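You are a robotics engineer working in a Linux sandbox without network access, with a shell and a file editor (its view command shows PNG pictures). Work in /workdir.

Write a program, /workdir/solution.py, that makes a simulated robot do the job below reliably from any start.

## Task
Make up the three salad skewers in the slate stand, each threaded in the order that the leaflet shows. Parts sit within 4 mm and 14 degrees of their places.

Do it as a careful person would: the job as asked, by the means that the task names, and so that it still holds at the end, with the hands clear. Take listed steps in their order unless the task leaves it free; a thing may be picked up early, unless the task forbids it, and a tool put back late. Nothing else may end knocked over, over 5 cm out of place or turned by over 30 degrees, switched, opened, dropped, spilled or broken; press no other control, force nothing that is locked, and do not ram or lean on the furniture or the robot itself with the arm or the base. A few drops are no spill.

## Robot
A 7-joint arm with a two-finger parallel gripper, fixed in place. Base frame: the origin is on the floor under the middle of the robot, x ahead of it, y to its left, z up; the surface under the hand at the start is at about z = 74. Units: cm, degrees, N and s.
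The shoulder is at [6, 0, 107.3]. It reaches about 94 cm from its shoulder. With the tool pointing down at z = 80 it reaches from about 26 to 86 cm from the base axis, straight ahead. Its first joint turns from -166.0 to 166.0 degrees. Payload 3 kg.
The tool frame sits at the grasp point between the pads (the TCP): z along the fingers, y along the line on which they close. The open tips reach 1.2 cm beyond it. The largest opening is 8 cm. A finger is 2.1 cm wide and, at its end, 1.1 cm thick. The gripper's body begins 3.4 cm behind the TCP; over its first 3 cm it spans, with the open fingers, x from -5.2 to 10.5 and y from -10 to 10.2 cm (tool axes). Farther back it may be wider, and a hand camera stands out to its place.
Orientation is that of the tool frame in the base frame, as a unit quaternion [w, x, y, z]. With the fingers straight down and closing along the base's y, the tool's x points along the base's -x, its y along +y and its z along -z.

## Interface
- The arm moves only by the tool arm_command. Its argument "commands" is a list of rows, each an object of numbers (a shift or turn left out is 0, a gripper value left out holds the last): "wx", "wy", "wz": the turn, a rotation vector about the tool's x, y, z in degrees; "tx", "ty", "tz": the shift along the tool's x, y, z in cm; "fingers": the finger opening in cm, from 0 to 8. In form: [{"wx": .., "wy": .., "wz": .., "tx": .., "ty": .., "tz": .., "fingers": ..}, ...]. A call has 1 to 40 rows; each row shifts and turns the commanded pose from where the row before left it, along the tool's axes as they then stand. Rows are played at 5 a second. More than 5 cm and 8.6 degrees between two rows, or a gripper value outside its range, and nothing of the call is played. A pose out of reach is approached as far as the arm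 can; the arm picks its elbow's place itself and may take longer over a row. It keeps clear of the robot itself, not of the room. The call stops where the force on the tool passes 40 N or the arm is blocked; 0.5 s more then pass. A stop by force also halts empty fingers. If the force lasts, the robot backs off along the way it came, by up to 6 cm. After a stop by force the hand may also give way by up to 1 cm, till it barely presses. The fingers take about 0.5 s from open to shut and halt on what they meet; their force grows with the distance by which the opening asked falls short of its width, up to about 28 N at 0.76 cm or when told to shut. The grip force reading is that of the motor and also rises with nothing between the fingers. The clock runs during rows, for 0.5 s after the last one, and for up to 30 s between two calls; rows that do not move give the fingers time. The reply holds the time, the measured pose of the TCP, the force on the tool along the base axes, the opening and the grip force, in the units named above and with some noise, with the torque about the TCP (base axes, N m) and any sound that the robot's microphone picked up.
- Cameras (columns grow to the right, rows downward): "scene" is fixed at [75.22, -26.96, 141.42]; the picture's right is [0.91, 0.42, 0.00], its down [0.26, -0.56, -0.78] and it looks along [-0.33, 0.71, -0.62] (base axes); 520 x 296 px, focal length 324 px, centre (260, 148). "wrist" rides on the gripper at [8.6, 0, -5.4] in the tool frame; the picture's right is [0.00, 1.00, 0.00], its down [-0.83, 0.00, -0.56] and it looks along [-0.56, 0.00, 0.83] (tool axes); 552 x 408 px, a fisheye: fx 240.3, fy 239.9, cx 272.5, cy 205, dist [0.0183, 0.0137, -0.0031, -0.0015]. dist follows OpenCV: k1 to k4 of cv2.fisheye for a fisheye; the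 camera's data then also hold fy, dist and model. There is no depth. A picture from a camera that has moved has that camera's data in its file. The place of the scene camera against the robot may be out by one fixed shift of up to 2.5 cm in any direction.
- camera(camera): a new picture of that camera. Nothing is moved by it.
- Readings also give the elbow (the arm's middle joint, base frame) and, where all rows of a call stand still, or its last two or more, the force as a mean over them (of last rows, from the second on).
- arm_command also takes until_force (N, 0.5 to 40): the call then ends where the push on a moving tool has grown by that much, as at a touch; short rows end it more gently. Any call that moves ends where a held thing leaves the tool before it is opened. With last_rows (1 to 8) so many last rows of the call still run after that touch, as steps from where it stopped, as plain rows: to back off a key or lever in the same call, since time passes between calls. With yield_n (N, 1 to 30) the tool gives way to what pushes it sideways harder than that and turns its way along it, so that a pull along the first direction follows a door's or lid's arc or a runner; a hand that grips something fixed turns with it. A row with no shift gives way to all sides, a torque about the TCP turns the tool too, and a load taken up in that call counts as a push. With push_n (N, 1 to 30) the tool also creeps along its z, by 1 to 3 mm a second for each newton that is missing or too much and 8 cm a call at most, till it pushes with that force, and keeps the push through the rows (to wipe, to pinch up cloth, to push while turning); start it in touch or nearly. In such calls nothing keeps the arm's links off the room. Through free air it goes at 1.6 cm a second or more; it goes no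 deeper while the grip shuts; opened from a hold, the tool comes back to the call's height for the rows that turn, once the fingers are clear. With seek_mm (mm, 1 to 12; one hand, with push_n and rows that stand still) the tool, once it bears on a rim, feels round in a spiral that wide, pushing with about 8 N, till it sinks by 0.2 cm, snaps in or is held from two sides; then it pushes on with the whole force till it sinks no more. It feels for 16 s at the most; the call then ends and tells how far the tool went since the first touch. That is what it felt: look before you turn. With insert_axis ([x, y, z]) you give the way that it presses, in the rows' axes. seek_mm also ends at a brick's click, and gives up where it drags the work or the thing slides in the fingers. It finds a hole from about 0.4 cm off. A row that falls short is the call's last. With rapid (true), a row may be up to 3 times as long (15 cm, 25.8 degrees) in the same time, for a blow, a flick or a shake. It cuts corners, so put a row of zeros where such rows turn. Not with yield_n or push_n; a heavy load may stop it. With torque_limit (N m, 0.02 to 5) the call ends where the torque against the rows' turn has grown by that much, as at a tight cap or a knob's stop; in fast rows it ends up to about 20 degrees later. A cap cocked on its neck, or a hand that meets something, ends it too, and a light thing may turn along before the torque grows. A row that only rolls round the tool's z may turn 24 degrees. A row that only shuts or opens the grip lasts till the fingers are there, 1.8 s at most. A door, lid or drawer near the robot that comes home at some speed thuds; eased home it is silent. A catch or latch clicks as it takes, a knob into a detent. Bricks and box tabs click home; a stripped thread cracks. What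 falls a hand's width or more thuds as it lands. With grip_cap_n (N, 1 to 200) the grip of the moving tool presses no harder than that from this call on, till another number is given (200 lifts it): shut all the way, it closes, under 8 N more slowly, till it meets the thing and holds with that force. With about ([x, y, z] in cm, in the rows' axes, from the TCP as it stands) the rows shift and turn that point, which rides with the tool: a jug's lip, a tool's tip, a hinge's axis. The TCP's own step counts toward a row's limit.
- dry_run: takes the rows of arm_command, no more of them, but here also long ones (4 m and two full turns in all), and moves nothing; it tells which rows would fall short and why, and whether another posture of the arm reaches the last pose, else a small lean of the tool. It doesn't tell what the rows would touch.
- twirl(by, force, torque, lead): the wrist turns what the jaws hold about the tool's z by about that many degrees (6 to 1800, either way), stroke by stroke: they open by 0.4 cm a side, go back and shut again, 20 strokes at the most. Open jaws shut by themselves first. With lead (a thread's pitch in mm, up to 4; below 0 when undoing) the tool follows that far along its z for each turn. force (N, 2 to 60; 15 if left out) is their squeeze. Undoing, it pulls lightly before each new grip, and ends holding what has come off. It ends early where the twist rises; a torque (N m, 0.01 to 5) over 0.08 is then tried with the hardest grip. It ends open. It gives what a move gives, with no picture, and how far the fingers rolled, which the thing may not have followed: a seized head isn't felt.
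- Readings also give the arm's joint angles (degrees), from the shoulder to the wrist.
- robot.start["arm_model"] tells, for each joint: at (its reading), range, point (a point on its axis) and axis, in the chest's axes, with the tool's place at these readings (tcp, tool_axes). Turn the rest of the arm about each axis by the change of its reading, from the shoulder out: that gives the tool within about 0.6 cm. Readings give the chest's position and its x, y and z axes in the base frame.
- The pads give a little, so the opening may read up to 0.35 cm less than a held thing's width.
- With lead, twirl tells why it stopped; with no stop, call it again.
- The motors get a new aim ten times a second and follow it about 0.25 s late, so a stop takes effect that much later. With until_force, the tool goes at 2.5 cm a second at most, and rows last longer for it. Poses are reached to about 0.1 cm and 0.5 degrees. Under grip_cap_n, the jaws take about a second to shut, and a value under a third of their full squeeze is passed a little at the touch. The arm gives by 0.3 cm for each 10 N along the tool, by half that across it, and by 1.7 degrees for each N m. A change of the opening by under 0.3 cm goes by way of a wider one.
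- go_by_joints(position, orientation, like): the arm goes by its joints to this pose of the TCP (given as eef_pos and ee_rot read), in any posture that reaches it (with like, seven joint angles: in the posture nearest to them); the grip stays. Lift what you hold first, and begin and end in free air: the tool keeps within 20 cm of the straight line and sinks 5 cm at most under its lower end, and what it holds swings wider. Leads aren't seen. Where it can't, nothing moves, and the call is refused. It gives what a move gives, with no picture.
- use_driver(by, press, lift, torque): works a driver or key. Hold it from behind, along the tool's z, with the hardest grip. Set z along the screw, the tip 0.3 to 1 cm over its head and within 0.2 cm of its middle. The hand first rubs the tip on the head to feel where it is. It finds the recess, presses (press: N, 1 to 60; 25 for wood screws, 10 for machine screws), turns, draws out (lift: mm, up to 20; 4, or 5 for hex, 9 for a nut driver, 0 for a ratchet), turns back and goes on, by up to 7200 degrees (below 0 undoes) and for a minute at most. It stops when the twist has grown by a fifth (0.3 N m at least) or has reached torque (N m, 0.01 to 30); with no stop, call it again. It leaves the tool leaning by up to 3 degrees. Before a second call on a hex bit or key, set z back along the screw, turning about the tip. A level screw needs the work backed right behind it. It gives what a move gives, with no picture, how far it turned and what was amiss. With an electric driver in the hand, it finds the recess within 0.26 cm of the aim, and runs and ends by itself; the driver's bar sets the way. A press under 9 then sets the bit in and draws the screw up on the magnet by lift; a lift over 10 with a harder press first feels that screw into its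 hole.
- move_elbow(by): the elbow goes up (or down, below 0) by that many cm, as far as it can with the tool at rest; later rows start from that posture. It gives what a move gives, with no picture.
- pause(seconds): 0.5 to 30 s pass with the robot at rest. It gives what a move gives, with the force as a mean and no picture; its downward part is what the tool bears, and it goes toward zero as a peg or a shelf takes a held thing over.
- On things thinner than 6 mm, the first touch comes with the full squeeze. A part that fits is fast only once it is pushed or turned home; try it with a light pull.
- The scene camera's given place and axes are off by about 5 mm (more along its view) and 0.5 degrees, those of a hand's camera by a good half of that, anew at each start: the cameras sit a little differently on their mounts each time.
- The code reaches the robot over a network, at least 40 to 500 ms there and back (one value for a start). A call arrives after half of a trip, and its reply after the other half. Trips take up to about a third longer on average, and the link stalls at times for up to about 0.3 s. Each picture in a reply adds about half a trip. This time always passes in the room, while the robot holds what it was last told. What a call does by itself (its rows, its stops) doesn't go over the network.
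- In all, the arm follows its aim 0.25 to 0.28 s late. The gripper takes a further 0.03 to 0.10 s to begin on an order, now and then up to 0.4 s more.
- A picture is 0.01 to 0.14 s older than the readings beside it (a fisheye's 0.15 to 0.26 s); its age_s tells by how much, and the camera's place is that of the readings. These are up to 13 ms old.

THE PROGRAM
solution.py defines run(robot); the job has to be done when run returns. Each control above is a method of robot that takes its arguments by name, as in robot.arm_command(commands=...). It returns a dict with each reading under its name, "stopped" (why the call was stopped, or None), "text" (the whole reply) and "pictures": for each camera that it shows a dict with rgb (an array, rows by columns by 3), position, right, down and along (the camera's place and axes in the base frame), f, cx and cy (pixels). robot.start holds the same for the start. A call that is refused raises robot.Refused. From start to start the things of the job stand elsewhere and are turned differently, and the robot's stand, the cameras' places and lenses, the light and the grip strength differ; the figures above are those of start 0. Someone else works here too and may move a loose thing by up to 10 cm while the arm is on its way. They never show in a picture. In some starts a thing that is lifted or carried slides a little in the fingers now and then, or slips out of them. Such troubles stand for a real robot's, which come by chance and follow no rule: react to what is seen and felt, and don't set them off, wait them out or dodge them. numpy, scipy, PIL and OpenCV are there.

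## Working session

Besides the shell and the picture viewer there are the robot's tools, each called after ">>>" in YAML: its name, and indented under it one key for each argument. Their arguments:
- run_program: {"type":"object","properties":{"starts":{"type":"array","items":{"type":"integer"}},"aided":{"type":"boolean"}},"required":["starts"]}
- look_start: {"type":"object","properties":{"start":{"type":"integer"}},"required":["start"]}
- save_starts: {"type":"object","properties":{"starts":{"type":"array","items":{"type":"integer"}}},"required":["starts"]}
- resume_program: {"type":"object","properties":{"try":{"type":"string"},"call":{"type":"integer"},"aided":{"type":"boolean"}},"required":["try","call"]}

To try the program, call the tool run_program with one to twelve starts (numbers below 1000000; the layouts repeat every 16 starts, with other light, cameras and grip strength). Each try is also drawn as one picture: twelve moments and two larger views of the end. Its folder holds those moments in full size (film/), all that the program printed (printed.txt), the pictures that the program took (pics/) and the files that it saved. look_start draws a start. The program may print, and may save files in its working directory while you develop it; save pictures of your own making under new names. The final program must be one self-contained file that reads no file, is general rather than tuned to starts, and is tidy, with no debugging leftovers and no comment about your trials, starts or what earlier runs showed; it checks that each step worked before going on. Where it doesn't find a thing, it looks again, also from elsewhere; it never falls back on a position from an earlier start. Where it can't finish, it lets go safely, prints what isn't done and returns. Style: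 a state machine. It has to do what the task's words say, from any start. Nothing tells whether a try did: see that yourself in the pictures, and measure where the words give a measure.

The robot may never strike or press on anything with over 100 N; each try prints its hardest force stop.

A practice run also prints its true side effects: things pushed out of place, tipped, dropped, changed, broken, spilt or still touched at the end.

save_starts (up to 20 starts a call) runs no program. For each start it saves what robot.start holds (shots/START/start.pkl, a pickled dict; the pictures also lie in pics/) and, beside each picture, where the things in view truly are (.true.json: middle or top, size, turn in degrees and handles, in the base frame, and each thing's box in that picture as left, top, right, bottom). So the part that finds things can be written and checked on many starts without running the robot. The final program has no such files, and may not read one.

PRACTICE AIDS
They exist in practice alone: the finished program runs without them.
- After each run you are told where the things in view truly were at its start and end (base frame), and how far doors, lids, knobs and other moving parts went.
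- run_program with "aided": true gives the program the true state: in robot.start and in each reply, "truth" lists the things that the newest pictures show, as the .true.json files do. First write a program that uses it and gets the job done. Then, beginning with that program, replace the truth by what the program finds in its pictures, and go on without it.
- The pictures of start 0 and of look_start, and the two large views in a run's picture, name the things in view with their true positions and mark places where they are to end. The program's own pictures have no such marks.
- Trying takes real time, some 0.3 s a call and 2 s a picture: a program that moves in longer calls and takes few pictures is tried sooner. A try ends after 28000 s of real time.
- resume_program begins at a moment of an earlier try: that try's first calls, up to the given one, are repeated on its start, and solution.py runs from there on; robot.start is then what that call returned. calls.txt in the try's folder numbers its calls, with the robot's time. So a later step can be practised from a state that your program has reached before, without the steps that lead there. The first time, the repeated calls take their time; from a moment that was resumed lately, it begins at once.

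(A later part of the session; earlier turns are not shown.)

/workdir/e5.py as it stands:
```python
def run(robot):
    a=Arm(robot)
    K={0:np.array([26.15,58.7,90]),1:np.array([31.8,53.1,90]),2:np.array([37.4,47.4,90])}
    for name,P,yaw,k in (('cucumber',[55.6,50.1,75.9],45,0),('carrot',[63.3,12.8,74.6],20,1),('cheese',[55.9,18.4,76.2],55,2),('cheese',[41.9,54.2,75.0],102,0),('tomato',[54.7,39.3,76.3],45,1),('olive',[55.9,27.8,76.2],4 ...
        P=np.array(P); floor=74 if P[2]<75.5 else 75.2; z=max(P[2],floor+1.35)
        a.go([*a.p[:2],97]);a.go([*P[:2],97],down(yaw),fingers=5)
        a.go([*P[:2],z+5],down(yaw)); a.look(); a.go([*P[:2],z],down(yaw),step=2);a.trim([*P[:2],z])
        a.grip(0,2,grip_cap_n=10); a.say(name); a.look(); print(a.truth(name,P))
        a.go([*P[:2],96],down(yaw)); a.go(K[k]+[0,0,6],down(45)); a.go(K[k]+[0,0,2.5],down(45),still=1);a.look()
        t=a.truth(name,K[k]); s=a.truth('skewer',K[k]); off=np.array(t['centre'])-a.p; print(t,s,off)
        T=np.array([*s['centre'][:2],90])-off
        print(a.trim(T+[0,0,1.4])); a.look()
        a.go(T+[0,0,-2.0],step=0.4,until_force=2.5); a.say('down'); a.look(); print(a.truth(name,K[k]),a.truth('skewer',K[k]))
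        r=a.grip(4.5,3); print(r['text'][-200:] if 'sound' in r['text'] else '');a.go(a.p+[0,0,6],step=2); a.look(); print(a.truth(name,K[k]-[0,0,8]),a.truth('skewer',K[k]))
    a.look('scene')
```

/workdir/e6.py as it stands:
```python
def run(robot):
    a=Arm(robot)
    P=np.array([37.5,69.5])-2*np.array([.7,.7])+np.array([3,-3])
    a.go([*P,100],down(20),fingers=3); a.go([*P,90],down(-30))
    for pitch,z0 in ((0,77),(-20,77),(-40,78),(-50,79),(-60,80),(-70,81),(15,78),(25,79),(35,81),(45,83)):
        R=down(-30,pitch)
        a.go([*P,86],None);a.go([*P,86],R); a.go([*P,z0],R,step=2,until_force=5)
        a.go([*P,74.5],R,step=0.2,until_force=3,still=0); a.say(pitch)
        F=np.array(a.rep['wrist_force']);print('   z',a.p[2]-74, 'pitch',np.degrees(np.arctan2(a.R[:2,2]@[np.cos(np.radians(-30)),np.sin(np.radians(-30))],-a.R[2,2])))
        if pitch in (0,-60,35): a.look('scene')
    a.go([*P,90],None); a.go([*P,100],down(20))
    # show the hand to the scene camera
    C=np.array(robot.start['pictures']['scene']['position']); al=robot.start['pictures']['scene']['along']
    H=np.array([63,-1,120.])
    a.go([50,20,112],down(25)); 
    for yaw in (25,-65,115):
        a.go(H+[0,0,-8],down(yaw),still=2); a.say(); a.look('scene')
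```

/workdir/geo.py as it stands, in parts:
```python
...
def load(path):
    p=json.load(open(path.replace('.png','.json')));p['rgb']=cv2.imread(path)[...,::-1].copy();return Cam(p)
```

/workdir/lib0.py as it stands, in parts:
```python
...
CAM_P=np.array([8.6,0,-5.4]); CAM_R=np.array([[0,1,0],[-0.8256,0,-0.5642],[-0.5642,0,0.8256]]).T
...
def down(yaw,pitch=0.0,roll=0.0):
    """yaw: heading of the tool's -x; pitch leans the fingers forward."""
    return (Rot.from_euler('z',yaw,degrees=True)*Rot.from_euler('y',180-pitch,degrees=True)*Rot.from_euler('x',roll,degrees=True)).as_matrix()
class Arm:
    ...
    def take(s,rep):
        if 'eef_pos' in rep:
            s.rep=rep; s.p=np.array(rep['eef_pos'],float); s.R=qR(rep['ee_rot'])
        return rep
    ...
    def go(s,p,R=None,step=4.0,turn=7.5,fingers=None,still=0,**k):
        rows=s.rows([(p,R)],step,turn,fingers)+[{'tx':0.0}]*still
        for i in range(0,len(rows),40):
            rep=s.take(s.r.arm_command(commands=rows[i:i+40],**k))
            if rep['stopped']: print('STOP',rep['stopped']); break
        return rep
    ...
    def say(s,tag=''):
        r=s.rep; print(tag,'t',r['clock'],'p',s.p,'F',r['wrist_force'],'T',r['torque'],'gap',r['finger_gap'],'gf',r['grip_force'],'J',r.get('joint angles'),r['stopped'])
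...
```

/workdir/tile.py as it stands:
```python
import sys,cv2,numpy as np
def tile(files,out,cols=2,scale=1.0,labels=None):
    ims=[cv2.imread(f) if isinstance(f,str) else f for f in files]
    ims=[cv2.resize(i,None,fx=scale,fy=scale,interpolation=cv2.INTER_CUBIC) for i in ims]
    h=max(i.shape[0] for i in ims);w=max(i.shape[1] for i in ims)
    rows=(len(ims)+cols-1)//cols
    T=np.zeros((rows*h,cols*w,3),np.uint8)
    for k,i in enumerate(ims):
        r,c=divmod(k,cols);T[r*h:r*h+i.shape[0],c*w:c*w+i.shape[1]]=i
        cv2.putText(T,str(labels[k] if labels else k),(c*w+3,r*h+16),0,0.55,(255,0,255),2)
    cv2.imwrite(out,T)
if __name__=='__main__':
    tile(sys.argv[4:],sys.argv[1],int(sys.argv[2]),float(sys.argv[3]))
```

View /workdir/v/a.png

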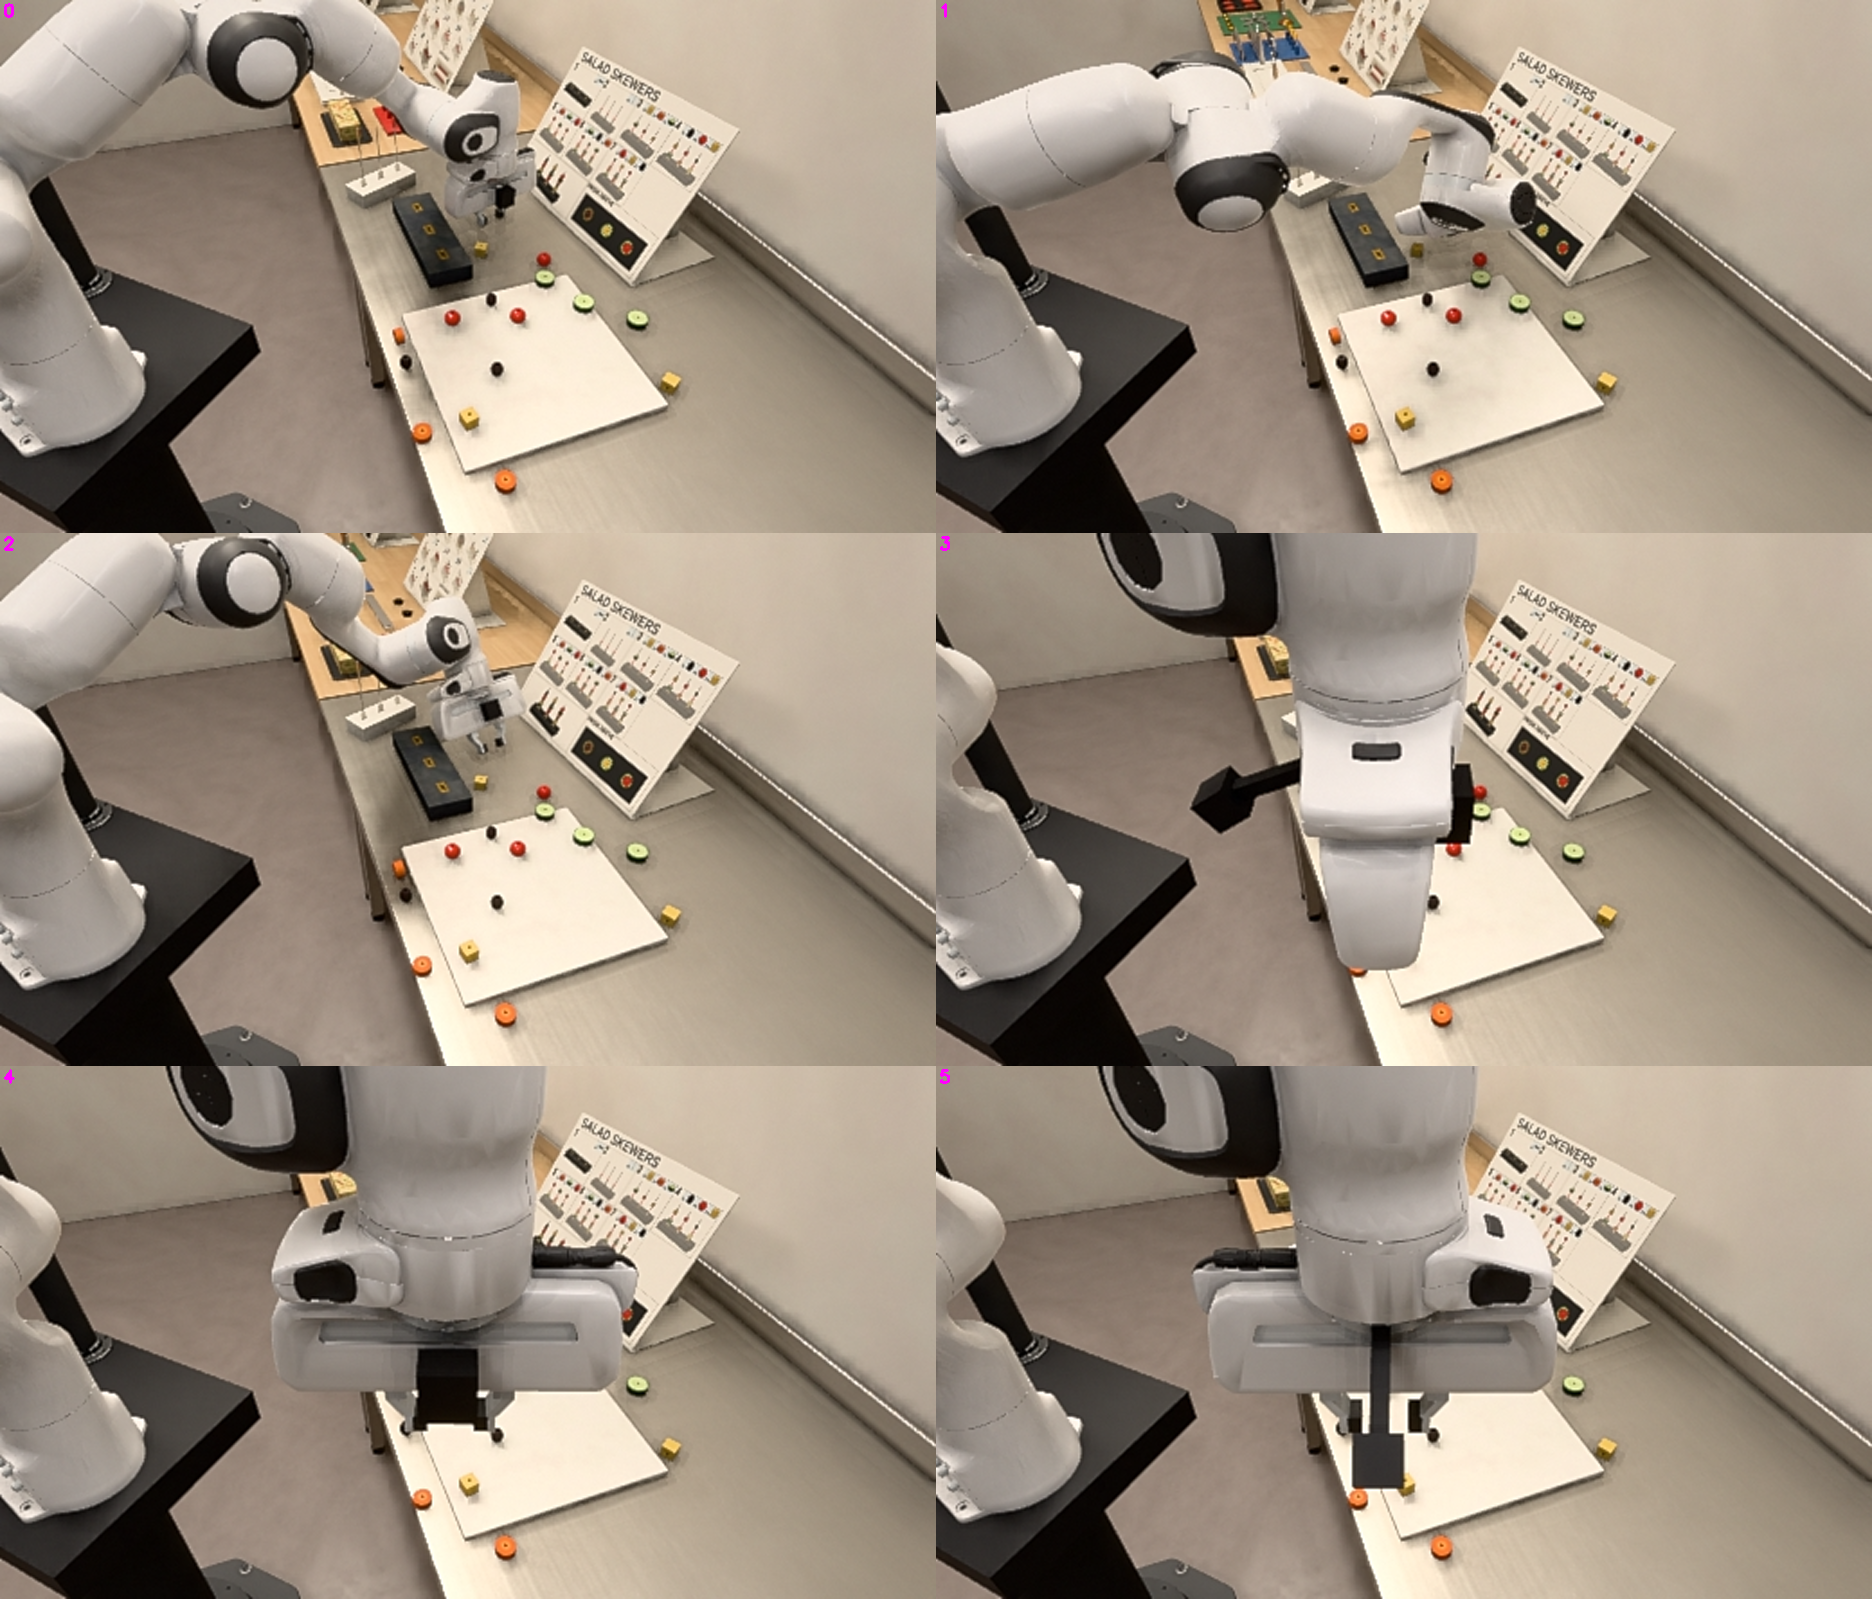

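```bash
cd /workdir; mkdir -p src; cat > src/a_base.py <<'E'
"""Make up three salad skewers in the slate stand, in the order of the leaflet.

Units are cm, degrees and N, in the robot's base frame.
"""
import itertools
from dataclasses import dataclass, field

import cv2
import numpy as np
from scipy import ndimage
from scipy.optimize import least_squares
from scipy.spatial.transform import Rotation

# The leaflet: steps 3 to 7, each from the left skewer to the right one.
LAYERS = (
    ("cucumber", "carrot", "cheese"),
    ("cheese", "tomato", "olive"),
    ("tomato", "cucumber", "carrot"),
    ("carrot", "olive", "cucumber"),
    ("olive", "cheese", "tomato"),
)

COUNTER_Z = 74.0
STAND_SIZE = (24.8, 7.8, 3.2)
PLATE_SIZE = (2.8, 1.6)
PLATE_HEIGHT = 3.3
SOCKET_PITCH = 8.0

UP = np.array([0.0, 0.0, 1.0])


# ---------------------------------------------------------------- geometry

def unit(v):
    v = np.asarray(v, float)
    return v / (np.linalg.norm(v, axis=-1, keepdims=True) + 1e-12)


def norm(v):
    return np.linalg.norm(v, axis=-1)


def heading(degrees):
    a = np.radians(degrees)
    return np.stack([np.cos(a), np.sin(a), np.zeros_like(a)], -1)


def bearing(v):
    return float(np.degrees(np.arctan2(v[1], v[0])))


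def wrap(angle, period=360.0):
    return (angle + period / 2) % period - period / 2


def turn(rotation_vector_degrees):
    return Rotation.from_rotvec(np.radians(rotation_vector_degrees)).as_matrix()


def at_height(point, z):
    return np.array([point[0], point[1], z], float)


def tool_axes(yaw, pitch=0.0, roll=0.0):
    """Fingers down; the hand camera looks towards yaw, and pitch leans the fingers that way."""
    return Rotation.from_euler("ZYX", [yaw, 180.0 - pitch, roll], degrees=True).as_matrix()


def grid(us, vs):
    u, v = np.meshgrid(us, vs)
    return u[..., None], v[..., None]


def span(half, step):
    n = int(round(half / step))
    return np.arange(-n, n + 1) * step


@dataclass
class Block:
    """An upright box, given by the middle of its top face."""
    top: np.ndarray
    yaw: float
    size: tuple

    @property
    def along(self):
        return heading(self.yaw)

    @property
    def across(self):
        return heading(self.yaw + 90)

    def point(self, u, v=0.0):
        return self.top + u * self.along + v * self.across

    def outside(self, points):
        """How far points lie outside its outline, seen from above; below 0 inside."""
        d = np.asarray(points) - self.top
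        u = np.abs(d @ self.along) - self.size[0] / 2
        v = np.abs(d @ self.across) - self.size[1] / 2
        return np.hypot(np.maximum(u, 0), np.maximum(v, 0)) + np.minimum(np.maximum(u, v), 0)


# ---------------------------------------------------------------- pictures

class View:
    """A picture with its camera's place; mount is the correction of that place."""

    def __init__(self, data, mount=None):
        self.raw = np.asarray(data["rgb"])[..., :3]
        self.focal = np.array([data["f"], data.get("fy", data["f"])], float)
        self.centre = np.array([data["cx"], data["cy"]], float)
        self.dist = np.array(data["dist"], float) if data.get("model") == "fisheye" else None
        u, _, vt = np.linalg.svd(np.array([data["right"], data["down"], data["along"]], float).T)
        self.given = np.array(data["position"], float), u @ vt
        self.correct(np.zeros(6) if mount is None else mount)
        self.rgb = self.white_balanced()

    def correct(self, mount):
        origin, axes = self.given
        self.origin = origin + axes @ mount[:3]
        self.axes = axes @ turn(mount[3:])

    def white_balanced(self):
        rgb = self.raw.astype(np.float32)
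        pixels = rgb[::3, ::3].reshape(-1, 3)
        high, low = pixels.max(1), pixels.min(1)
        grey = pixels[(high > 70) & (high < 245) & (high - low < 0.33 * high)]
        if len(grey) < 200:
            return rgb
        cast = np.median(grey / grey.mean(1, keepdims=True), axis=0)
        return rgb / cast.astype(np.float32)

    def bend(self, angle):
        return 1 + np.polyval(np.r_[self.dist[::-1], 0], angle * angle)

    def project(self, points):
        q = (np.asarray(points, float) - self.origin) @ self.axes
        if self.dist is None:
            scale = 1 / np.maximum(q[..., 2], 1e-3)
        else:
            r = np.hypot(q[..., 0], q[..., 1]) + 1e-9
            angle = np.minimum(np.arctan2(r, q[..., 2]), 1.6)
            scale = angle * self.bend(angle) / r
        return q[..., :2] * scale[..., None] * self.focal + self.centre

    def ray(self, pixels):
        xy = (np.asarray(pixels, float) - self.centre) / self.focal
        r = norm(xy) + 1e-9
        if self.dist is None:
            angle = np.arctan(r)
        else:
            angle = r
            for _ in range(6):
                angle = r / self.bend(angle)
        q = np.concatenate([xy * (np.sin(angle) / r)[..., None], np.cos(angle)[..., None]], -1)
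        return q @ self.axes.T

    def on_level(self, pixels, z):
        rays = self.ray(pixels)
        return self.origin + rays * ((z - self.origin[2]) / np.minimum(rays[..., 2], -1e-3))[..., None]

    def shows_pixels(self, uv):
        """Inside the lens's circle and clear of the hand."""
        height, width = self.raw.shape[:2]
        u, v = uv[..., 0], uv[..., 1]
        inside = (u > 1) & (u < width - 2) & (v > 1) & (v < height - 2)
        if self.dist is not None:
            inside &= (norm(uv - self.centre) < 0.485 * width) & (v < self.centre[1] + 0.55 * self.focal[1])
        return inside

    def shows(self, points):
        return self.shows_pixels(self.project(points))

    def sample(self, points, image=None, smooth=False):
        uv = self.project(points).astype(np.float32)
        image = self.rgb if image is None else image
        flat = uv.reshape(-1, 2)
        padded = np.concatenate([flat, np.zeros((-len(flat) % 512, 2), np.float32)]).reshape(-1, 512, 2)
        values = cv2.remap(image, padded, None, cv2.INTER_CUBIC if smooth else cv2.INTER_LINEAR)
        return values.reshape((-1,) + image.shape[2:])[:len(flat)].reshape(uv.shape[:-1] + image.shape[2:])


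def hsv(rgb):
    """Hue in degrees from -60 to 300, saturation from 0 to 1, and value."""
    flat = np.maximum(np.asarray(rgb, np.float32), 0).reshape(-1, 1, 3)
    h, s, v = np.moveaxis(cv2.cvtColor(flat, cv2.COLOR_RGB2HSV).reshape(np.shape(rgb)), -1, 0)
    return np.where(h > 300, h - 360, h), s, v


def blobs(mask, least=1):
    """The pixels (column, row) of each connected patch of a mask."""
    labels, _ = ndimage.label(mask)
    found = []
    for k, box in enumerate(ndimage.find_objects(labels), 1):
        rows, cols = np.nonzero(labels[box] == k)
        if len(rows) >= least:
            found.append(np.stack([cols + box[1].start, rows + box[0].start], 1))
    return found
E
cat > src/b_stand.py <<'E'


# ---------------------------------------------------------------- the stand

def is_brass(rgb):
    h, s, v = hsv(rgb)
    return (h > 25) & (h < 62) & (s > 0.25) & (v > 70)


def is_slate(rgb):
    _, _, v = hsv(rgb)
    return (v < 135) & (rgb[..., 0] - rgb[..., 2] < 10)


def stand_at(middle, yaw):
    """The stand with its long axis pointing to the right, as seen from the robot."""
    if heading(yaw + 90) @ at_height(middle, 0) < 0:
        yaw += 180
    return Block(np.array(middle, float), wrap(yaw), STAND_SIZE)


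def stand_match(view, stand):
    """How much of the slate is where it should be, times how little there is around it."""
    u, v = grid(span(11, 1), np.array([-2.9, -2.2, 2.2, 2.9]))
    top = stand.point(u, v)
    u, v = grid(span(11, 1), np.array([-7.5, 7.5]))
    around = stand.point(u, v)
    seen, seen_around = view.shows(top), view.shows(around)
    if seen.mean() < 0.6 or not seen_around.any():
        return 0.0
    slate = view.sample(top)[seen]
    lighter = view.sample(around)[seen_around].mean(-1) > 1.25 * np.median(slate.mean(-1))
    return is_slate(slate).mean() * min(1.0, 1.5 * lighter.mean())


def find_stand(view, z):
    """The stand, from three brass plates in a row on slate; None if it doesn't show."""
    spots = []
    for pixels in blobs(is_brass(view.rgb) & view.shows_pixels(pixel_grid(view)), 3):
        points = view.on_level(pixels, z)
        if np.ptp(points, axis=0).max() < 6 and norm(points.mean(0)[:2]) < 110:
            spots.append(points.mean(0))
    best, best_score = None, 0.6
    for a, b in itertools.combinations(spots, 2):
        if abs(norm(a - b) - 2 * SOCKET_PITCH) > 1.5:
            continue
        middle = (a + b) / 2
        miss = min(norm(spot - middle) for spot in spots)
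        if miss < 1.2:
            stand = stand_at(middle, bearing(b - a))
            score = stand_match(view, stand) - 0.1 * miss
            if score > best_score:
                best, best_score = stand, score
    return best


def pixel_grid(view):
    rows, cols = np.indices(view.raw.shape[:2])
    return np.stack([cols, rows], -1)


def plate_pixel(view, stand, socket):
    """Where the middle of an empty socket's plate shows in a view, or None."""
    u, v = grid(span(2.9, 0.04), span(2.3, 0.04))
    points = stand.point((socket - 1) * SOCKET_PITCH + u, v)
    if not view.shows(points[::10, ::10]).all():
        return None
    rgb = view.sample(points, smooth=True)
    patches = blobs(is_brass(rgb), 500)
    if not patches:
        return None
    plate = np.zeros(rgb.shape[:2], bool)
    plate[tuple(max(patches, key=len).T[::-1])] = True
    distance = ndimage.distance_transform_edt(~ndimage.binary_fill_holes(plate))
    red = rgb[..., 0]
    level = (np.median(red[plate]) + np.median(red[(distance > 5) & (distance < 10)])) / 2
    plate = ndimage.binary_fill_holes((red > level) & (distance < 4))
    area = plate.sum() * 0.04 ** 2
    if not 0.8 < area / np.prod(PLATE_SIZE) < 1.25:
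        return None
    return view.project(points[plate].mean(0))


def calibrate(views, stand):
    """Fit the camera's mount and the stand's place to the plates as seen from several sides."""
    def unpack(x):
        for view in views:
            view.correct(x[:6])
        return stand_at(x[6:9], x[9])

    def errors(x):
        block = unpack(x)
        misses = [view.project(block.point((k - 1) * SOCKET_PITCH)) - uv for view, k, uv in seen]
        return np.r_[np.ravel(misses) / 0.2, x[:6] / 0.3]

    x = np.r_[np.zeros(6), stand.top, stand.yaw]
    for _ in range(3):
        block = unpack(x)
        seen = [(view, k, plate_pixel(view, block, k)) for view in views for k in range(3)]
        seen = [s for s in seen if s[2] is not None]
        if len(seen) < 2 * len(views):
            return None
        fit = least_squares(errors, x, loss="soft_l1")
        x = fit.x
    if np.median(np.abs(fit.fun[:-6])) > 2.0:
        return None
    return x[:6], unpack(x)
E
cat > dev.py <<'E'
import sys,glob,json,pickle,os
_src=''.join(open(f).read() for f in sorted(glob.glob('/workdir/src/*.py')))
open('/tmp/sol_mod.py','w').write(_src); sys.path.insert(0,'/tmp')
import sol_mod as S
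from sol_mod import *
from tile import tile
np.set_printoptions(precision=2,suppress=True,linewidth=170)
def loadview(path,mount=None):
    p=json.load(open(path.replace('.png','.json')));p['rgb']=cv2.imread(path)[...,::-1].copy();return View(p,mount)
def bgr(I): return np.clip(I[...,::-1],0,255).astype(np.uint8).copy()
E
cat > t1.py <<'E'
from dev import *
for s in range(16):
    d=pickle.load(open(f'shots/{s}/start.pkl','rb'));o=[]
    for c in ('wrist','scene'):
        v=View(d['pictures'][c]);st=find_stand(v,77.3)
        o.append(None if st is None else (st.top[:2],round(st.yaw),round(stand_match(v,st),2)))
    print(s,o)
E
python3 t1.py
```

```text
0 [(array([31.5 , 52.76]), -45, np.float64(1.0)), (array([29.59, 54.51]), -46, np.float64(1.0))]
1 [(array([21.67, 63.25]), -45, np.float64(1.0)), (array([22.34, 59.79]), -45, np.float64(1.0))]
2 [(array([25.05, 53.28]), -47, np.float64(1.0)), (array([25.21, 55.04]), -45, np.float64(1.0))]
3 [None, (array([24.79, 59.07]), -45, np.float64(1.0))]
4 [(array([14.05, 56.4 ]), -45, np.float64(1.0)), (array([13.02, 56.06]), -45, np.float64(1.0))]
5 [(array([21.18, 56.15]), -45, np.float64(1.0)), (array([20.67, 57.66]), -44, np.float64(1.0))]
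6 [None, (array([14.27, 58.57]), -45, np.float64(1.0))]
7 [(array([45.24, 35.02]), -89, np.float64(1.0)), (array([45.92, 35.08]), -88, np.float64(1.0))]
8 [(array([27.93, 49.65]), -45, np.float64(1.0)), (array([28.91, 50.56]), -45, np.float64(1.0))]
9 [(array([31.7 , 52.93]), -45, np.float64(1.0)), (array([27.33, 55.78]), -43, np.float64(1.0))]
10 [(array([28.14, 56.57]), -45, np.float64(1.0)), (array([29.46, 54.59]), -45, np.float64(1.0))]
11 [None, (array([31.94, 60.12]), -44, np.float64(1.0))]
12 [None, (array([29.89, 50.18]), -45, np.float64(1.0))]
13 [(array([24.38, 53.2 ]), -45, np.float64(1.0)), (array([25.58, 54.15]), -45, np.float64(1.0))]
14 [(array([54.92, 35.87]), -90, np.float64(1.0)), (array([55.54, 36.65]), -90, np.float64(1.0))]
15 [(array([14.37, 49.47]), -45, np.float64(1.0)), (array([15.6 , 51.84]), -45, np.float64(1.0))]
```

```bash
cd /workdir; cat > rec.py <<'E'


import pickle as _pickle
class Recorder:
    def __init__(s, robot):
        s._r=robot; s.start=robot.start; s.Refused=robot.Refused; s.log=[('start',{},s._strip(robot.start))]; s.truth=robot.start.get('truth'); s.last=robot.start
    def _strip(s,rep):
        return dict(rep)
    def __getattr__(s,name):
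        f=getattr(s._r,name)
        def call(**k):
            rep=f(**k); s.log.append((name,k,s._strip(rep))); s.last=rep
            if rep.get('truth') is not None: s.truth=rep['truth']
            return rep
        return call
    def save(s):
        out=[]
        for n,k,rep in s.log:
            rep=dict(rep); rep['pictures']={c:{a:b for a,b in p.items() if a!='rgb'} for c,p in (rep.get('pictures') or {}).items()}
            out.append((n,k,rep))
        _pickle.dump(out,open('log.pkl','wb'))
E
cat > e7.py <<'E'
def run(robot):
    robot=Recorder(robot)
    a=Arm(robot)
    st=find_stand(View(robot.start['pictures']['wrist']),77.3) or find_stand(View(robot.start['pictures']['scene']),77.3)
    out=st.yaw+90
    def view(p,yaw,pitch=0):
        a.go(p,down(yaw,pitch),step=4.5,turn=8,still=1); return View(a.take(robot.camera(camera='wrist'))['pictures']['wrist'])
    def aim(T,yaw,pitch,z=93):
        R=down(yaw,pitch); o=R@CAM_P; d=R@CAM_R[:,2]; t=(z+o[2]-T[2])/-d[2]
        return view(T-t*d-o,yaw,pitch)
    V=[aim(st.top,out,0,97)]
    st=find_stand(V[0],77.3)
    for dy,pitch in ((-80,0),(-40,-30),(70,-10),(130,0),(0,-25)):
        V.append(aim(st.top,out+dy,pitch))
    r=calibrate(V,st); print(r and (r[0],r[1].top,r[1].yaw)); st=r[1]
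    for u,v,z,dy,pitch in ((-14,-3,97,0,0),(-22,4,97,0,0),(-19,0,97,70,0),(0,8,100,0,-10),(16,-2,100,0,0),(18,12,100,0,-10),(34,10,100,0,-10),(34,-4,100,0,0),(46,4,100,0,-10)):
        view(at_height(st.point(u,v),z),out+dy,pitch); a.say()
    robot.save()
E
cat src/*.py geo.py lib0.py rec.py e7.py > solution.py
```

```text
(no output)
```

>>> run_program:
  starts: [0,1,2,3]
  aided: true

```text
start 0: the program ran to its end; ended at 41 s after 30 calls; force stops 0; side effects: none; picture: runs/009_start0/film.png
truly, at the start (base frame, cm): steel skewer middle [12.4, 61.1, 82.5], turned 69.0 degrees; steel skewer middle [14.0, 65.3, 82.5], turned 69.0 degrees; steel skewer middle [15.6, 69.5, 82.5], turned 69.0 degrees; cucumber chunk middle [55.6, 50.1, 75.9], turned -80.0 degrees; cheese cube middle [79.0, 36.8, 75.0], turned 164.0 degrees; cherry tomato middle [54.7, 39.3, 76.3], turned -171.0 degrees; carrot chunk middle [50.8, 14.7, 74.6], turned -68.0 degrees; black olive middle [49.4, 41.1, 76.2], turned -125.0 degrees; carrot chunk middle [63.3, 12.8, 74.6], turned -3.0 degrees; cherry tomato middle [45.6, 34.4, 76.3], turned -79.0 degrees; cucumber chunk middle [72.0, 48.1, 74.7], turned 110.0 degrees; black olive middle [42.9, 24.3, 75.0], turned 156.0 degrees; cheese cube middle [41.9, 54.2, 75.0], turned 12.0 degrees; cheese cube middle [55.9, 18.4, 76.2], turned -35.0 degrees; black olive middle [55.9, 27.8, 76.2], turned 175.0 degrees; carrot chunk middle [39.3, 28.4, 75.2], turned -42.0 degrees
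truly, at the end (base frame, cm): steel skewer middle [12.4, 61.1, 82.5], turned 69.0 degrees; steel skewer middle [14.0, 65.3, 82.5], turned 69.0 degrees; steel skewer middle [15.6, 69.5, 82.5], turned 69.0 degrees; cucumber chunk middle [55.6, 50.1, 75.9], turned -80.0 degrees; cheese cube middle [79.0, 36.8, 75.0], turned 164.0 degrees; cherry tomato middle [54.7, 39.3, 76.3], turned -171.0 degrees; carrot chunk middle [50.8, 14.7, 74.6], turned -68.0 degrees; black olive middle [49.4, 41.1, 76.2], turned -125.0 degrees; carrot chunk middle [63.3, 12.8, 74.6], turned -3.0 degrees; cherry tomato middle [45.6, 34.4, 76.3], turned -79.0 degrees; cucumber chunk middle [72.0, 48.1, 74.7], turned 110.0 degrees; black olive middle [42.9, 24.3, 75.0], turned 156.0 degrees; cheese cube middle [41.9, 54.2, 75.0], turned 12.0 degrees; cheese cube middle [55.9, 18.4, 76.2], turned -35.0 degrees; black olive middle [55.9, 27.8, 76.2], turned 175.0 degrees; carrot chunk middle [39.3, 28.4, 75.2], turned -42.0 degrees
(array([ 0.12,  0.33,  0.15, -0.19,  0.12, -0.15]), array([31.93, 52.94, 77.41]), np.float64(-44.89243994290115))
 t 22.5 p [19.84 60.53 96.72] F [-0.7, -0.7, -0.2] T [0.03, -0.02, 0.0] gap 7.99 gf 0.1 J [59.9, 19.6, 18.5, 109.3, -7.8, 52.2, 37.2] None
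 t 24.3 p [19.   71.15 97.29] F [-0.2, 0.2, 0.6] T [0.01, 0.03, -0.03] gap 7.99 gf 0.1 J [68.2, 37.8, 15.4, 79.3, -10.4, 64.5, 40.6] None
 t 27.2 p [18.73 66.56 96.92] F [0.2, 1.0, 0.9] T [-0.04, 0.04, -0.02] gap 7.99 gf 0.0 J [55.5, 30.9, 28.2, 94.4, -16.8, 58.6, -25.7] None
 t 30.2 p [ 37.55  58.78 100.06] F [0.6, -0.1, 0.2] T [0.0, 0.03, 0.0] gap 7.99 gf 0.0 J [49.5, 31.3, 14.8, 83.9, -4.6, 75.5, 19.6] None
 t 32.4 p [42.19 40.28 99.73] F [0.0, 0.5, -0.7] T [0.02, -0.03, 0.01] gap 7.99 gf 0.0 J [36.8, 3.9, 11.4, 125.3, -1.2, 50.8, 3.8] None
 t 34.3 p [ 53.08  48.68 100.14] F [-0.8, 0.0, 0.1] T [0.0, -0.06, 0.01] gap 7.99 gf 0.1 J [38.3, 33.3, 10.1, 79.9, -5.2, 77.5, 4.0] None
 t 36.3 p [62.93 36.06 99.86] F [-0.9, -0.6, -0.8] T [-0.03, -0.01, 0.01] gap 7.99 gf 0.0 J [27.9, 32.3, 6.6, 81.5, -5.5, 76.3, -9.3] None
 t 38.3 p [ 53.2   26.04 100.09] F [-0.4, -1.0, 1.2] T [0.0, 0.01, 0.01] gap 7.99 gf 0.0 J [22.3, 3.1, 6.6, 125.9, -0.2, 50.7, -15.6] None
 t 40.3 p [67.3  23.04 99.76] F [-0.5, -0.2, 0.2] T [-0.01, 0.01, 0.01] gap 7.99 gf 0.1 J [21.1, 28.1, 0.8, 88.4, -4.5, 73.1, -21.3] None

start 1: the program ran to its end; ended at 41 s after 30 calls; force stops 0; side effects: none; picture: runs/009_start1/film.png
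truly, at the start (base frame, cm): steel skewer middle [1.0, 75.4, 82.5], turned 64.0 degrees; steel skewer middle [2.9, 79.5, 82.5], turned 64.0 degrees; steel skewer middle [4.9, 83.5, 82.5], turned 64.0 degrees; cucumber chunk middle [33.2, 63.7, 74.7], turned 146.0 degrees; cheese cube middle [28.7, 38.7, 75.0], turned 171.0 degrees; cherry tomato middle [50.3, 40.0, 76.3], turned 110.0 degrees; carrot chunk middle [33.5, 75.4, 74.6], turned -33.0 degrees; black olive middle [41.1, 27.6, 75.0], turned -70.0 degrees; carrot chunk middle [43.5, 40.9, 75.8], turned 8.0 degrees; cherry tomato middle [40.0, 56.3, 76.3], turned -42.0 degrees; cucumber chunk middle [35.6, 42.0, 75.9], turned 125.0 degrees; black olive middle [61.1, 38.6, 76.2], turned 155.0 degrees; cheese cube middle [64.0, 51.3, 75.0], turned 92.0 degrees; cheese cube middle [57.5, 48.7, 76.2], turned -30.0 degrees; black olive middle [49.0, 58.1, 76.2], turned 115.0 degrees; carrot chunk middle [61.9, 46.7, 75.8], turned 177.0 degrees
truly, at the end (base frame, cm): steel skewer middle [1.0, 75.4, 82.5], turned 64.0 degrees; steel skewer middle [2.9, 79.5, 82.5], turned 64.0 degrees; steel skewer middle [4.9, 83.5, 82.5], turned 64.0 degrees; cucumber chunk middle [33.2, 63.7, 74.7], turned 146.0 degrees; cheese cube middle [28.7, 38.7, 75.0], turned 171.0 degrees; cherry tomato middle [50.3, 40.0, 76.3], turned 110.0 degrees; carrot chunk middle [33.5, 75.4, 74.6], turned -33.0 degrees; black olive middle [41.1, 27.6, 75.0], turned -70.0 degrees; carrot chunk middle [43.5, 40.9, 75.8], turned 8.0 degrees; cherry tomato middle [40.0, 56.3, 76.3], turned -42.0 degrees; cucumber chunk middle [35.6, 42.0, 75.9], turned 125.0 degrees; black olive middle [61.1, 38.6, 76.2], turned 155.0 degrees; cheese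 cube middle [64.0, 51.3, 75.0], turned 92.0 degrees; cheese cube middle [57.5, 48.7, 76.2], turned -30.0 degrees; black olive middle [49.0, 58.1, 76.2], turned 115.0 degrees; carrot chunk middle [61.9, 46.7, 75.8], turned 177.0 degrees
(array([ 0.16, -0.09, -0.34,  0.01,  0.19, -0.18]), array([21.34, 63.6 , 77.4 ]), np.float64(-44.82713563701202))
 t 22.4 p [ 9.21 71.2  97.05] F [0.9, -1.2, 0.0] T [0.02, -0.01, 0.01] gap 8.02 gf 0.1 J [76.1, 35.3, 14.6, 83.8, -9.6, 61.9, 47.6] None
 t 24.1 p [ 8.72 79.86 96.81] F [0.7, -0.1, 0.0] T [-0.02, -0.02, -0.01] gap 8.02 gf 0.1 J [84.2, 65.4, 12.3, 30.7, -11.5, 84.6, 45.5] None
 t 27.2 p [ 7.8  77.11 97.06] F [0.7, 0.0, 0.0] T [0.05, -0.01, 0.0] gap 8.02 gf 0.1 J [78.0, 50.3, 18.6, 59.0, -14.9, 72.6, -20.4] None
 t 30.1 p [ 27.01  69.5  100.22] F [-0.2, 0.2, -0.5] T [-0.04, 0.01, 0.0] gap 8.02 gf 0.1 J [66.8, 44.1, 8.4, 61.8, -0.8, 83.1, 28.2] None
 t 32.3 p [ 31.17  50.7  100.04] F [-0.2, 0.6, -0.3] T [-0.01, 0.01, 0.0] gap 8.02 gf 0.1 J [57.2, 7.7, 6.6, 119.8, -1.2, 52.9, 19.4] None
 t 34.3 p [42.45 59.33 99.76] F [-0.3, 0.1, 0.1] T [-0.02, 0.0, 0.0] gap 8.02 gf 0.0 J [56.2, 37.0, 2.4, 73.9, 0.6, 78.8, 12.9] None
 t 36.5 p [ 52.58  46.45 100.07] F [-0.1, 0.6, 0.3] T [0.0, 0.04, 0.01] gap 8.02 gf 0.0 J [45.5, 29.0, -0.6, 86.2, 0.1, 75.0, 0.0] None
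 t 38.5 p [ 42.8   37.03 100.  ] F [-0.8, 0.5, 0.1] T [0.05, 0.0, 0.0] gap 8.02 gf 0.0 J [45.0, 0.5, 0.1, 129.1, 0.2, 50.3, 0.1] None
 t 40.5 p [56.75 34.38 99.84] F [0.4, 0.1, -0.4] T [0.0, -0.05, 0.02] gap 8.02 gf 0.1 J [38.0, 20.6, -3.7, 99.8, -0.8, 69.4, -10.8] None

start 2: the program ran to its end; ended at 38 s after 30 calls; force stops 0; side effects: none; picture: runs/009_start2/film.png
truly, at the start (base frame, cm): steel skewer middle [9.5, 71.8, 82.5], turned 11.0 degrees; steel skewer middle [13.9, 72.6, 82.5], turned 11.0 degrees; steel skewer middle [18.3, 73.5, 82.5], turned 11.0 degrees; cucumber chunk middle [54.9, 16.1, 75.9], turned 70.0 degrees; cheese cube middle [45.5, 53.5, 75.0], turned -128.0 degrees; cherry tomato middle [75.1, 35.8, 75.1], turned -163.0 degrees; carrot chunk middle [23.3, 67.8, 74.6], turned -1.0 degrees; black olive middle [14.7, 48.5, 75.0], turned 75.0 degrees; carrot chunk middle [50.9, 44.4, 75.8], turned -163.0 degrees; cherry tomato middle [37.3, 55.6, 75.1], turned 167.0 degrees; cucumber chunk middle [35.3, 33.2, 75.9], turned -160.0 degrees; black olive middle [60.2, 44.8, 76.2], turned -57.0 degrees; cheese cube middle [65.1, 33.1, 76.2], turned -140.0 degrees; cheese cube middle [43.2, 49.3, 75.0], turned 172.0 degrees; black olive middle [25.7, 32.5, 75.0], turned 118.0 degrees; carrot chunk middle [38.2, 23.4, 75.3], turned 126.0 degrees
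truly, at the end (base frame, cm): steel skewer middle [9.5, 71.8, 82.5], turned 11.0 degrees; steel skewer middle [13.9, 72.6, 82.5], turned 11.0 degrees; steel skewer middle [18.3, 73.5, 82.5], turned 11.0 degrees; cucumber chunk middle [54.9, 16.1, 75.9], turned 70.0 degrees; cheese cube middle [45.5, 53.5, 75.0], turned -128.0 degrees; cherry tomato middle [75.1, 35.8, 75.1], turned -163.0 degrees; carrot chunk middle [23.3, 67.8, 74.6], turned -1.0 degrees; black olive middle [14.7, 48.5, 75.0], turned 75.0 degrees; carrot chunk middle [50.9, 44.4, 75.8], turned -163.0 degrees; cherry tomato middle [37.3, 55.6, 75.1], turned 167.0 degrees; cucumber chunk middle [35.3, 33.2, 75.9], turned -160.0 degrees; black olive middle [60.2, 44.8, 76.2], turned -57.0 degrees; cheese cube middle [65.1, 33.1, 76.2], turned -140.0 degrees; cheese cube middle [43.2, 49.3, 75.0], turned 172.0 degrees; black olive middle [25.7, 32.5, 75.0], turned 118.0 degrees; carrot chunk middle [38.2, 23.4, 75.3], turned 126.0 degrees
(array([-0.19,  0.07, -0.2 , -0.32, -0.  , -0.  ]), array([24.71, 53.14, 77.43]), np.float64(-45.111317410357344))
 t 21.3 p [12.6  60.99 96.99] F [0.7, 0.2, -0.2] T [0.02, 0.04, 0.0] gap 7.99 gf 0.1 J [66.7, 18.2, 18.3, 110.9, -7.1, 52.0, 45.6] None
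 t 22.9 p [12.11 71.54 96.99] F [0.6, 0.6, 0.2] T [0.04, -0.04, -0.01] gap 7.99 gf 0.0 J [72.2, 37.0, 17.1, 81.6, -11.3, 63.3, 48.2] None
 t 25.8 p [11.32 66.63 97.01] F [0.5, -0.2, -0.5] T [0.0, 0.01, 0.0] gap 7.99 gf 0.0 J [59.7, 29.6, 30.2, 96.9, -17.2, 57.8, -16.9] None
 t 28.6 p [ 30.39  58.66 100.01] F [0.1, -0.2, 0.0] T [-0.04, -0.02, 0.03] gap 7.99 gf 0.1 J [51.5, 25.1, 17.5, 94.2, -3.3, 71.0, 26.6] None
 t 30.6 p [34.58 40.43 99.92] F [-0.4, 0.8, 0.5] T [0.03, 0.02, -0.05] gap 7.99 gf 0.0 J [40.9, -3.8, 13.7, 134.3, 1.5, 49.4, 10.9] None
 t 32.4 p [ 45.88  48.81 100.13] F [0.9, -0.4, -0.3] T [-0.01, -0.02, 0.0] gap 7.99 gf 0.1 J [43.0, 23.8, 8.7, 94.7, -2.2, 71.7, 9.2] None
 t 34.2 p [55.86 36.07 99.98] F [0.3, 0.8, 0.3] T [0.02, -0.02, 0.0] gap 7.99 gf 0.1 J [32.6, 21.0, 4.1, 98.9, -2.8, 70.0, -5.3] None
 t 36.0 p [45.8  26.41 99.89] F [-0.1, 0.3, -0.1] T [0.02, 0.02, -0.02] gap 7.99 gf 0.1 J [29.8, -6.5, 3.7, 137.6, 0.7, 48.8, -10.1] None
 t 37.8 p [ 60.13  23.26 100.  ] F [0.0, -0.2, -0.5] T [0.04, 0.0, -0.02] gap 7.99 gf 0.1 J [24.6, 16.3, -0.4, 105.9, -3.4, 67.4, -17.4] None

start 3: the program ran to its end; ended at 41 s after 30 calls; force stops 0; side effects: none; picture: runs/009_start3/film.png
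truly, at the start (base frame, cm): steel skewer middle [4.9, 76.8, 82.5], turned 42.0 degrees; steel skewer middle [8.3, 79.8, 82.5], turned 42.0 degrees; steel skewer middle [11.7, 82.8, 82.5], turned 42.0 degrees; cucumber chunk middle [65.1, 33.0, 75.9], turned 44.0 degrees; cheese cube middle [55.7, 48.9, 76.2], turned 134.0 degrees; cherry tomato middle [21.3, 53.0, 75.1], turned -166.0 degrees; carrot chunk middle [66.1, 62.4, 74.6], turned 115.0 degrees; black olive middle [41.4, 24.3, 75.0], turned 68.0 degrees; carrot chunk middle [53.4, 37.0, 75.8], turned 56.0 degrees; cherry tomato middle [40.7, 48.2, 76.3], turned -61.0 degrees; cucumber chunk middle [35.7, 42.8, 75.9], turned -146.0 degrees; black olive middle [37.1, 29.8, 75.0], turned -109.0 degrees; cheese cube middle [69.9, 34.3, 75.0], turned 98.0 degrees; cheese cube middle [49.2, 48.1, 76.2], turned -93.0 degrees; black olive middle [45.3, 32.2, 76.2], turned -177.0 degrees; carrot chunk middle [24.9, 46.4, 74.6], turned 104.0 degrees
truly, at the end (base frame, cm): steel skewer middle [4.9, 76.8, 82.5], turned 42.0 degrees; steel skewer middle [8.3, 79.8, 82.5], turned 42.0 degrees; steel skewer middle [11.7, 82.8, 82.5], turned 42.0 degrees; cucumber chunk middle [65.1, 33.0, 75.9], turned 44.0 degrees; cheese cube middle [55.7, 48.9, 76.2], turned 134.0 degrees; cherry tomato middle [21.3, 53.0, 75.1], turned -166.0 degrees; black olive middle [41.4, 24.3, 75.0], turned 68.0 degrees; carrot chunk middle [53.4, 37.0, 75.8], turned 56.0 degrees; cherry tomato middle [40.7, 48.2, 76.3], turned -61.0 degrees; cucumber chunk middle [35.7, 42.8, 75.9], turned -146.0 degrees; black olive middle [37.1, 29.8, 75.0], turned -109.0 degrees; cheese cube middle [69.9, 34.3, 75.0], turned 98.0 degrees; cheese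 cube middle [49.2, 48.1, 76.2], turned -93.0 degrees; black olive middle [45.3, 32.2, 76.2], turned -177.0 degrees; carrot chunk middle [24.9, 46.4, 74.6], turned 104.0 degrees; cucumber chunk middle [55.1, 56.5, 75.9], turned 41.0 degrees
(array([ 0.06, -0.01,  0.11,  0.12,  0.08, -0.05]), array([24.69, 59.95, 77.17]), np.float64(-44.95913319259802))
 t 23.1 p [12.33 67.46 96.97] F [-0.1, -0.5, -0.4] T [0.01, 0.01, 0.0] gap 7.99 gf 0.2 J [63.7, 30.5, 25.0, 93.9, -14.8, 59.1, 47.9] None
 t 24.8 p [12.12 78.43 97.08] F [0.2, 0.1, -0.2] T [0.0, 0.02, -0.02] gap 7.99 gf 0.1 J [75.3, 56.8, 21.6, 47.8, -18.0, 78.0, 45.9] None
 t 27.5 p [11.27 73.3  96.98] F [-0.3, -0.2, 0.4] T [0.0, 0.0, -0.01] gap 7.99 gf 0.1 J [62.7, 44.1, 33.6, 75.2, -25.0, 67.6, -17.3] None
 t 30.3 p [ 30.62  65.64 100.  ] F [-0.2, 0.1, -1.0] T [0.03, 0.01, 0.02] gap 7.99 gf 0.1 J [53.5, 39.5, 21.6, 72.4, -9.2, 79.5, 28.9] None
 t 32.2 p [34.55 46.89 99.62] F [0.4, -0.4, -0.4] T [0.0, 0.02, 0.0] gap 7.99 gf 0.0 J [37.8, 5.5, 21.1, 123.7, -2.4, 51.1, 14.8] None
 t 34.0 p [ 45.63  56.04 100.26] F [-0.9, -0.2, -1.1] T [-0.03, -0.02, 0.01] gap 7.99 gf 0.1 J [41.3, 36.1, 18.1, 76.3, -8.8, 79.2, 14.3] None
 t 36.5 p [ 56.02  43.16 100.24] F [0.0, 0.4, 0.1] T [-0.05, 0.02, 0.03] gap 7.99 gf 0.0 J [29.0, 29.9, 15.0, 85.7, -7.8, 75.1, 0.0] None
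 t 39.0 p [46.29 33.18 99.54] F [0.2, 0.3, -0.3] T [0.01, -0.03, 0.04] gap 7.99 gf 0.2 J [23.4, 1.0, 16.1, 129.4, -0.6, 49.7, -5.5] None
 t 40.7 p [ 59.67  30.35 100.17] F [-0.5, -1.0, 0.5] T [0.0, 0.0, 0.01] gap 7.99 gf 0.1 J [20.1, 21.4, 11.6, 98.5, -7.0, 70.5, -11.1] None
```

```bash
cd /workdir; sed -i 's/out+dy,pitch); a.say()/out+dy,pitch)/' e7.py; cat src/*.py geo.py lib0.py rec.py e7.py > solution.py
```

```text
(no output)
```

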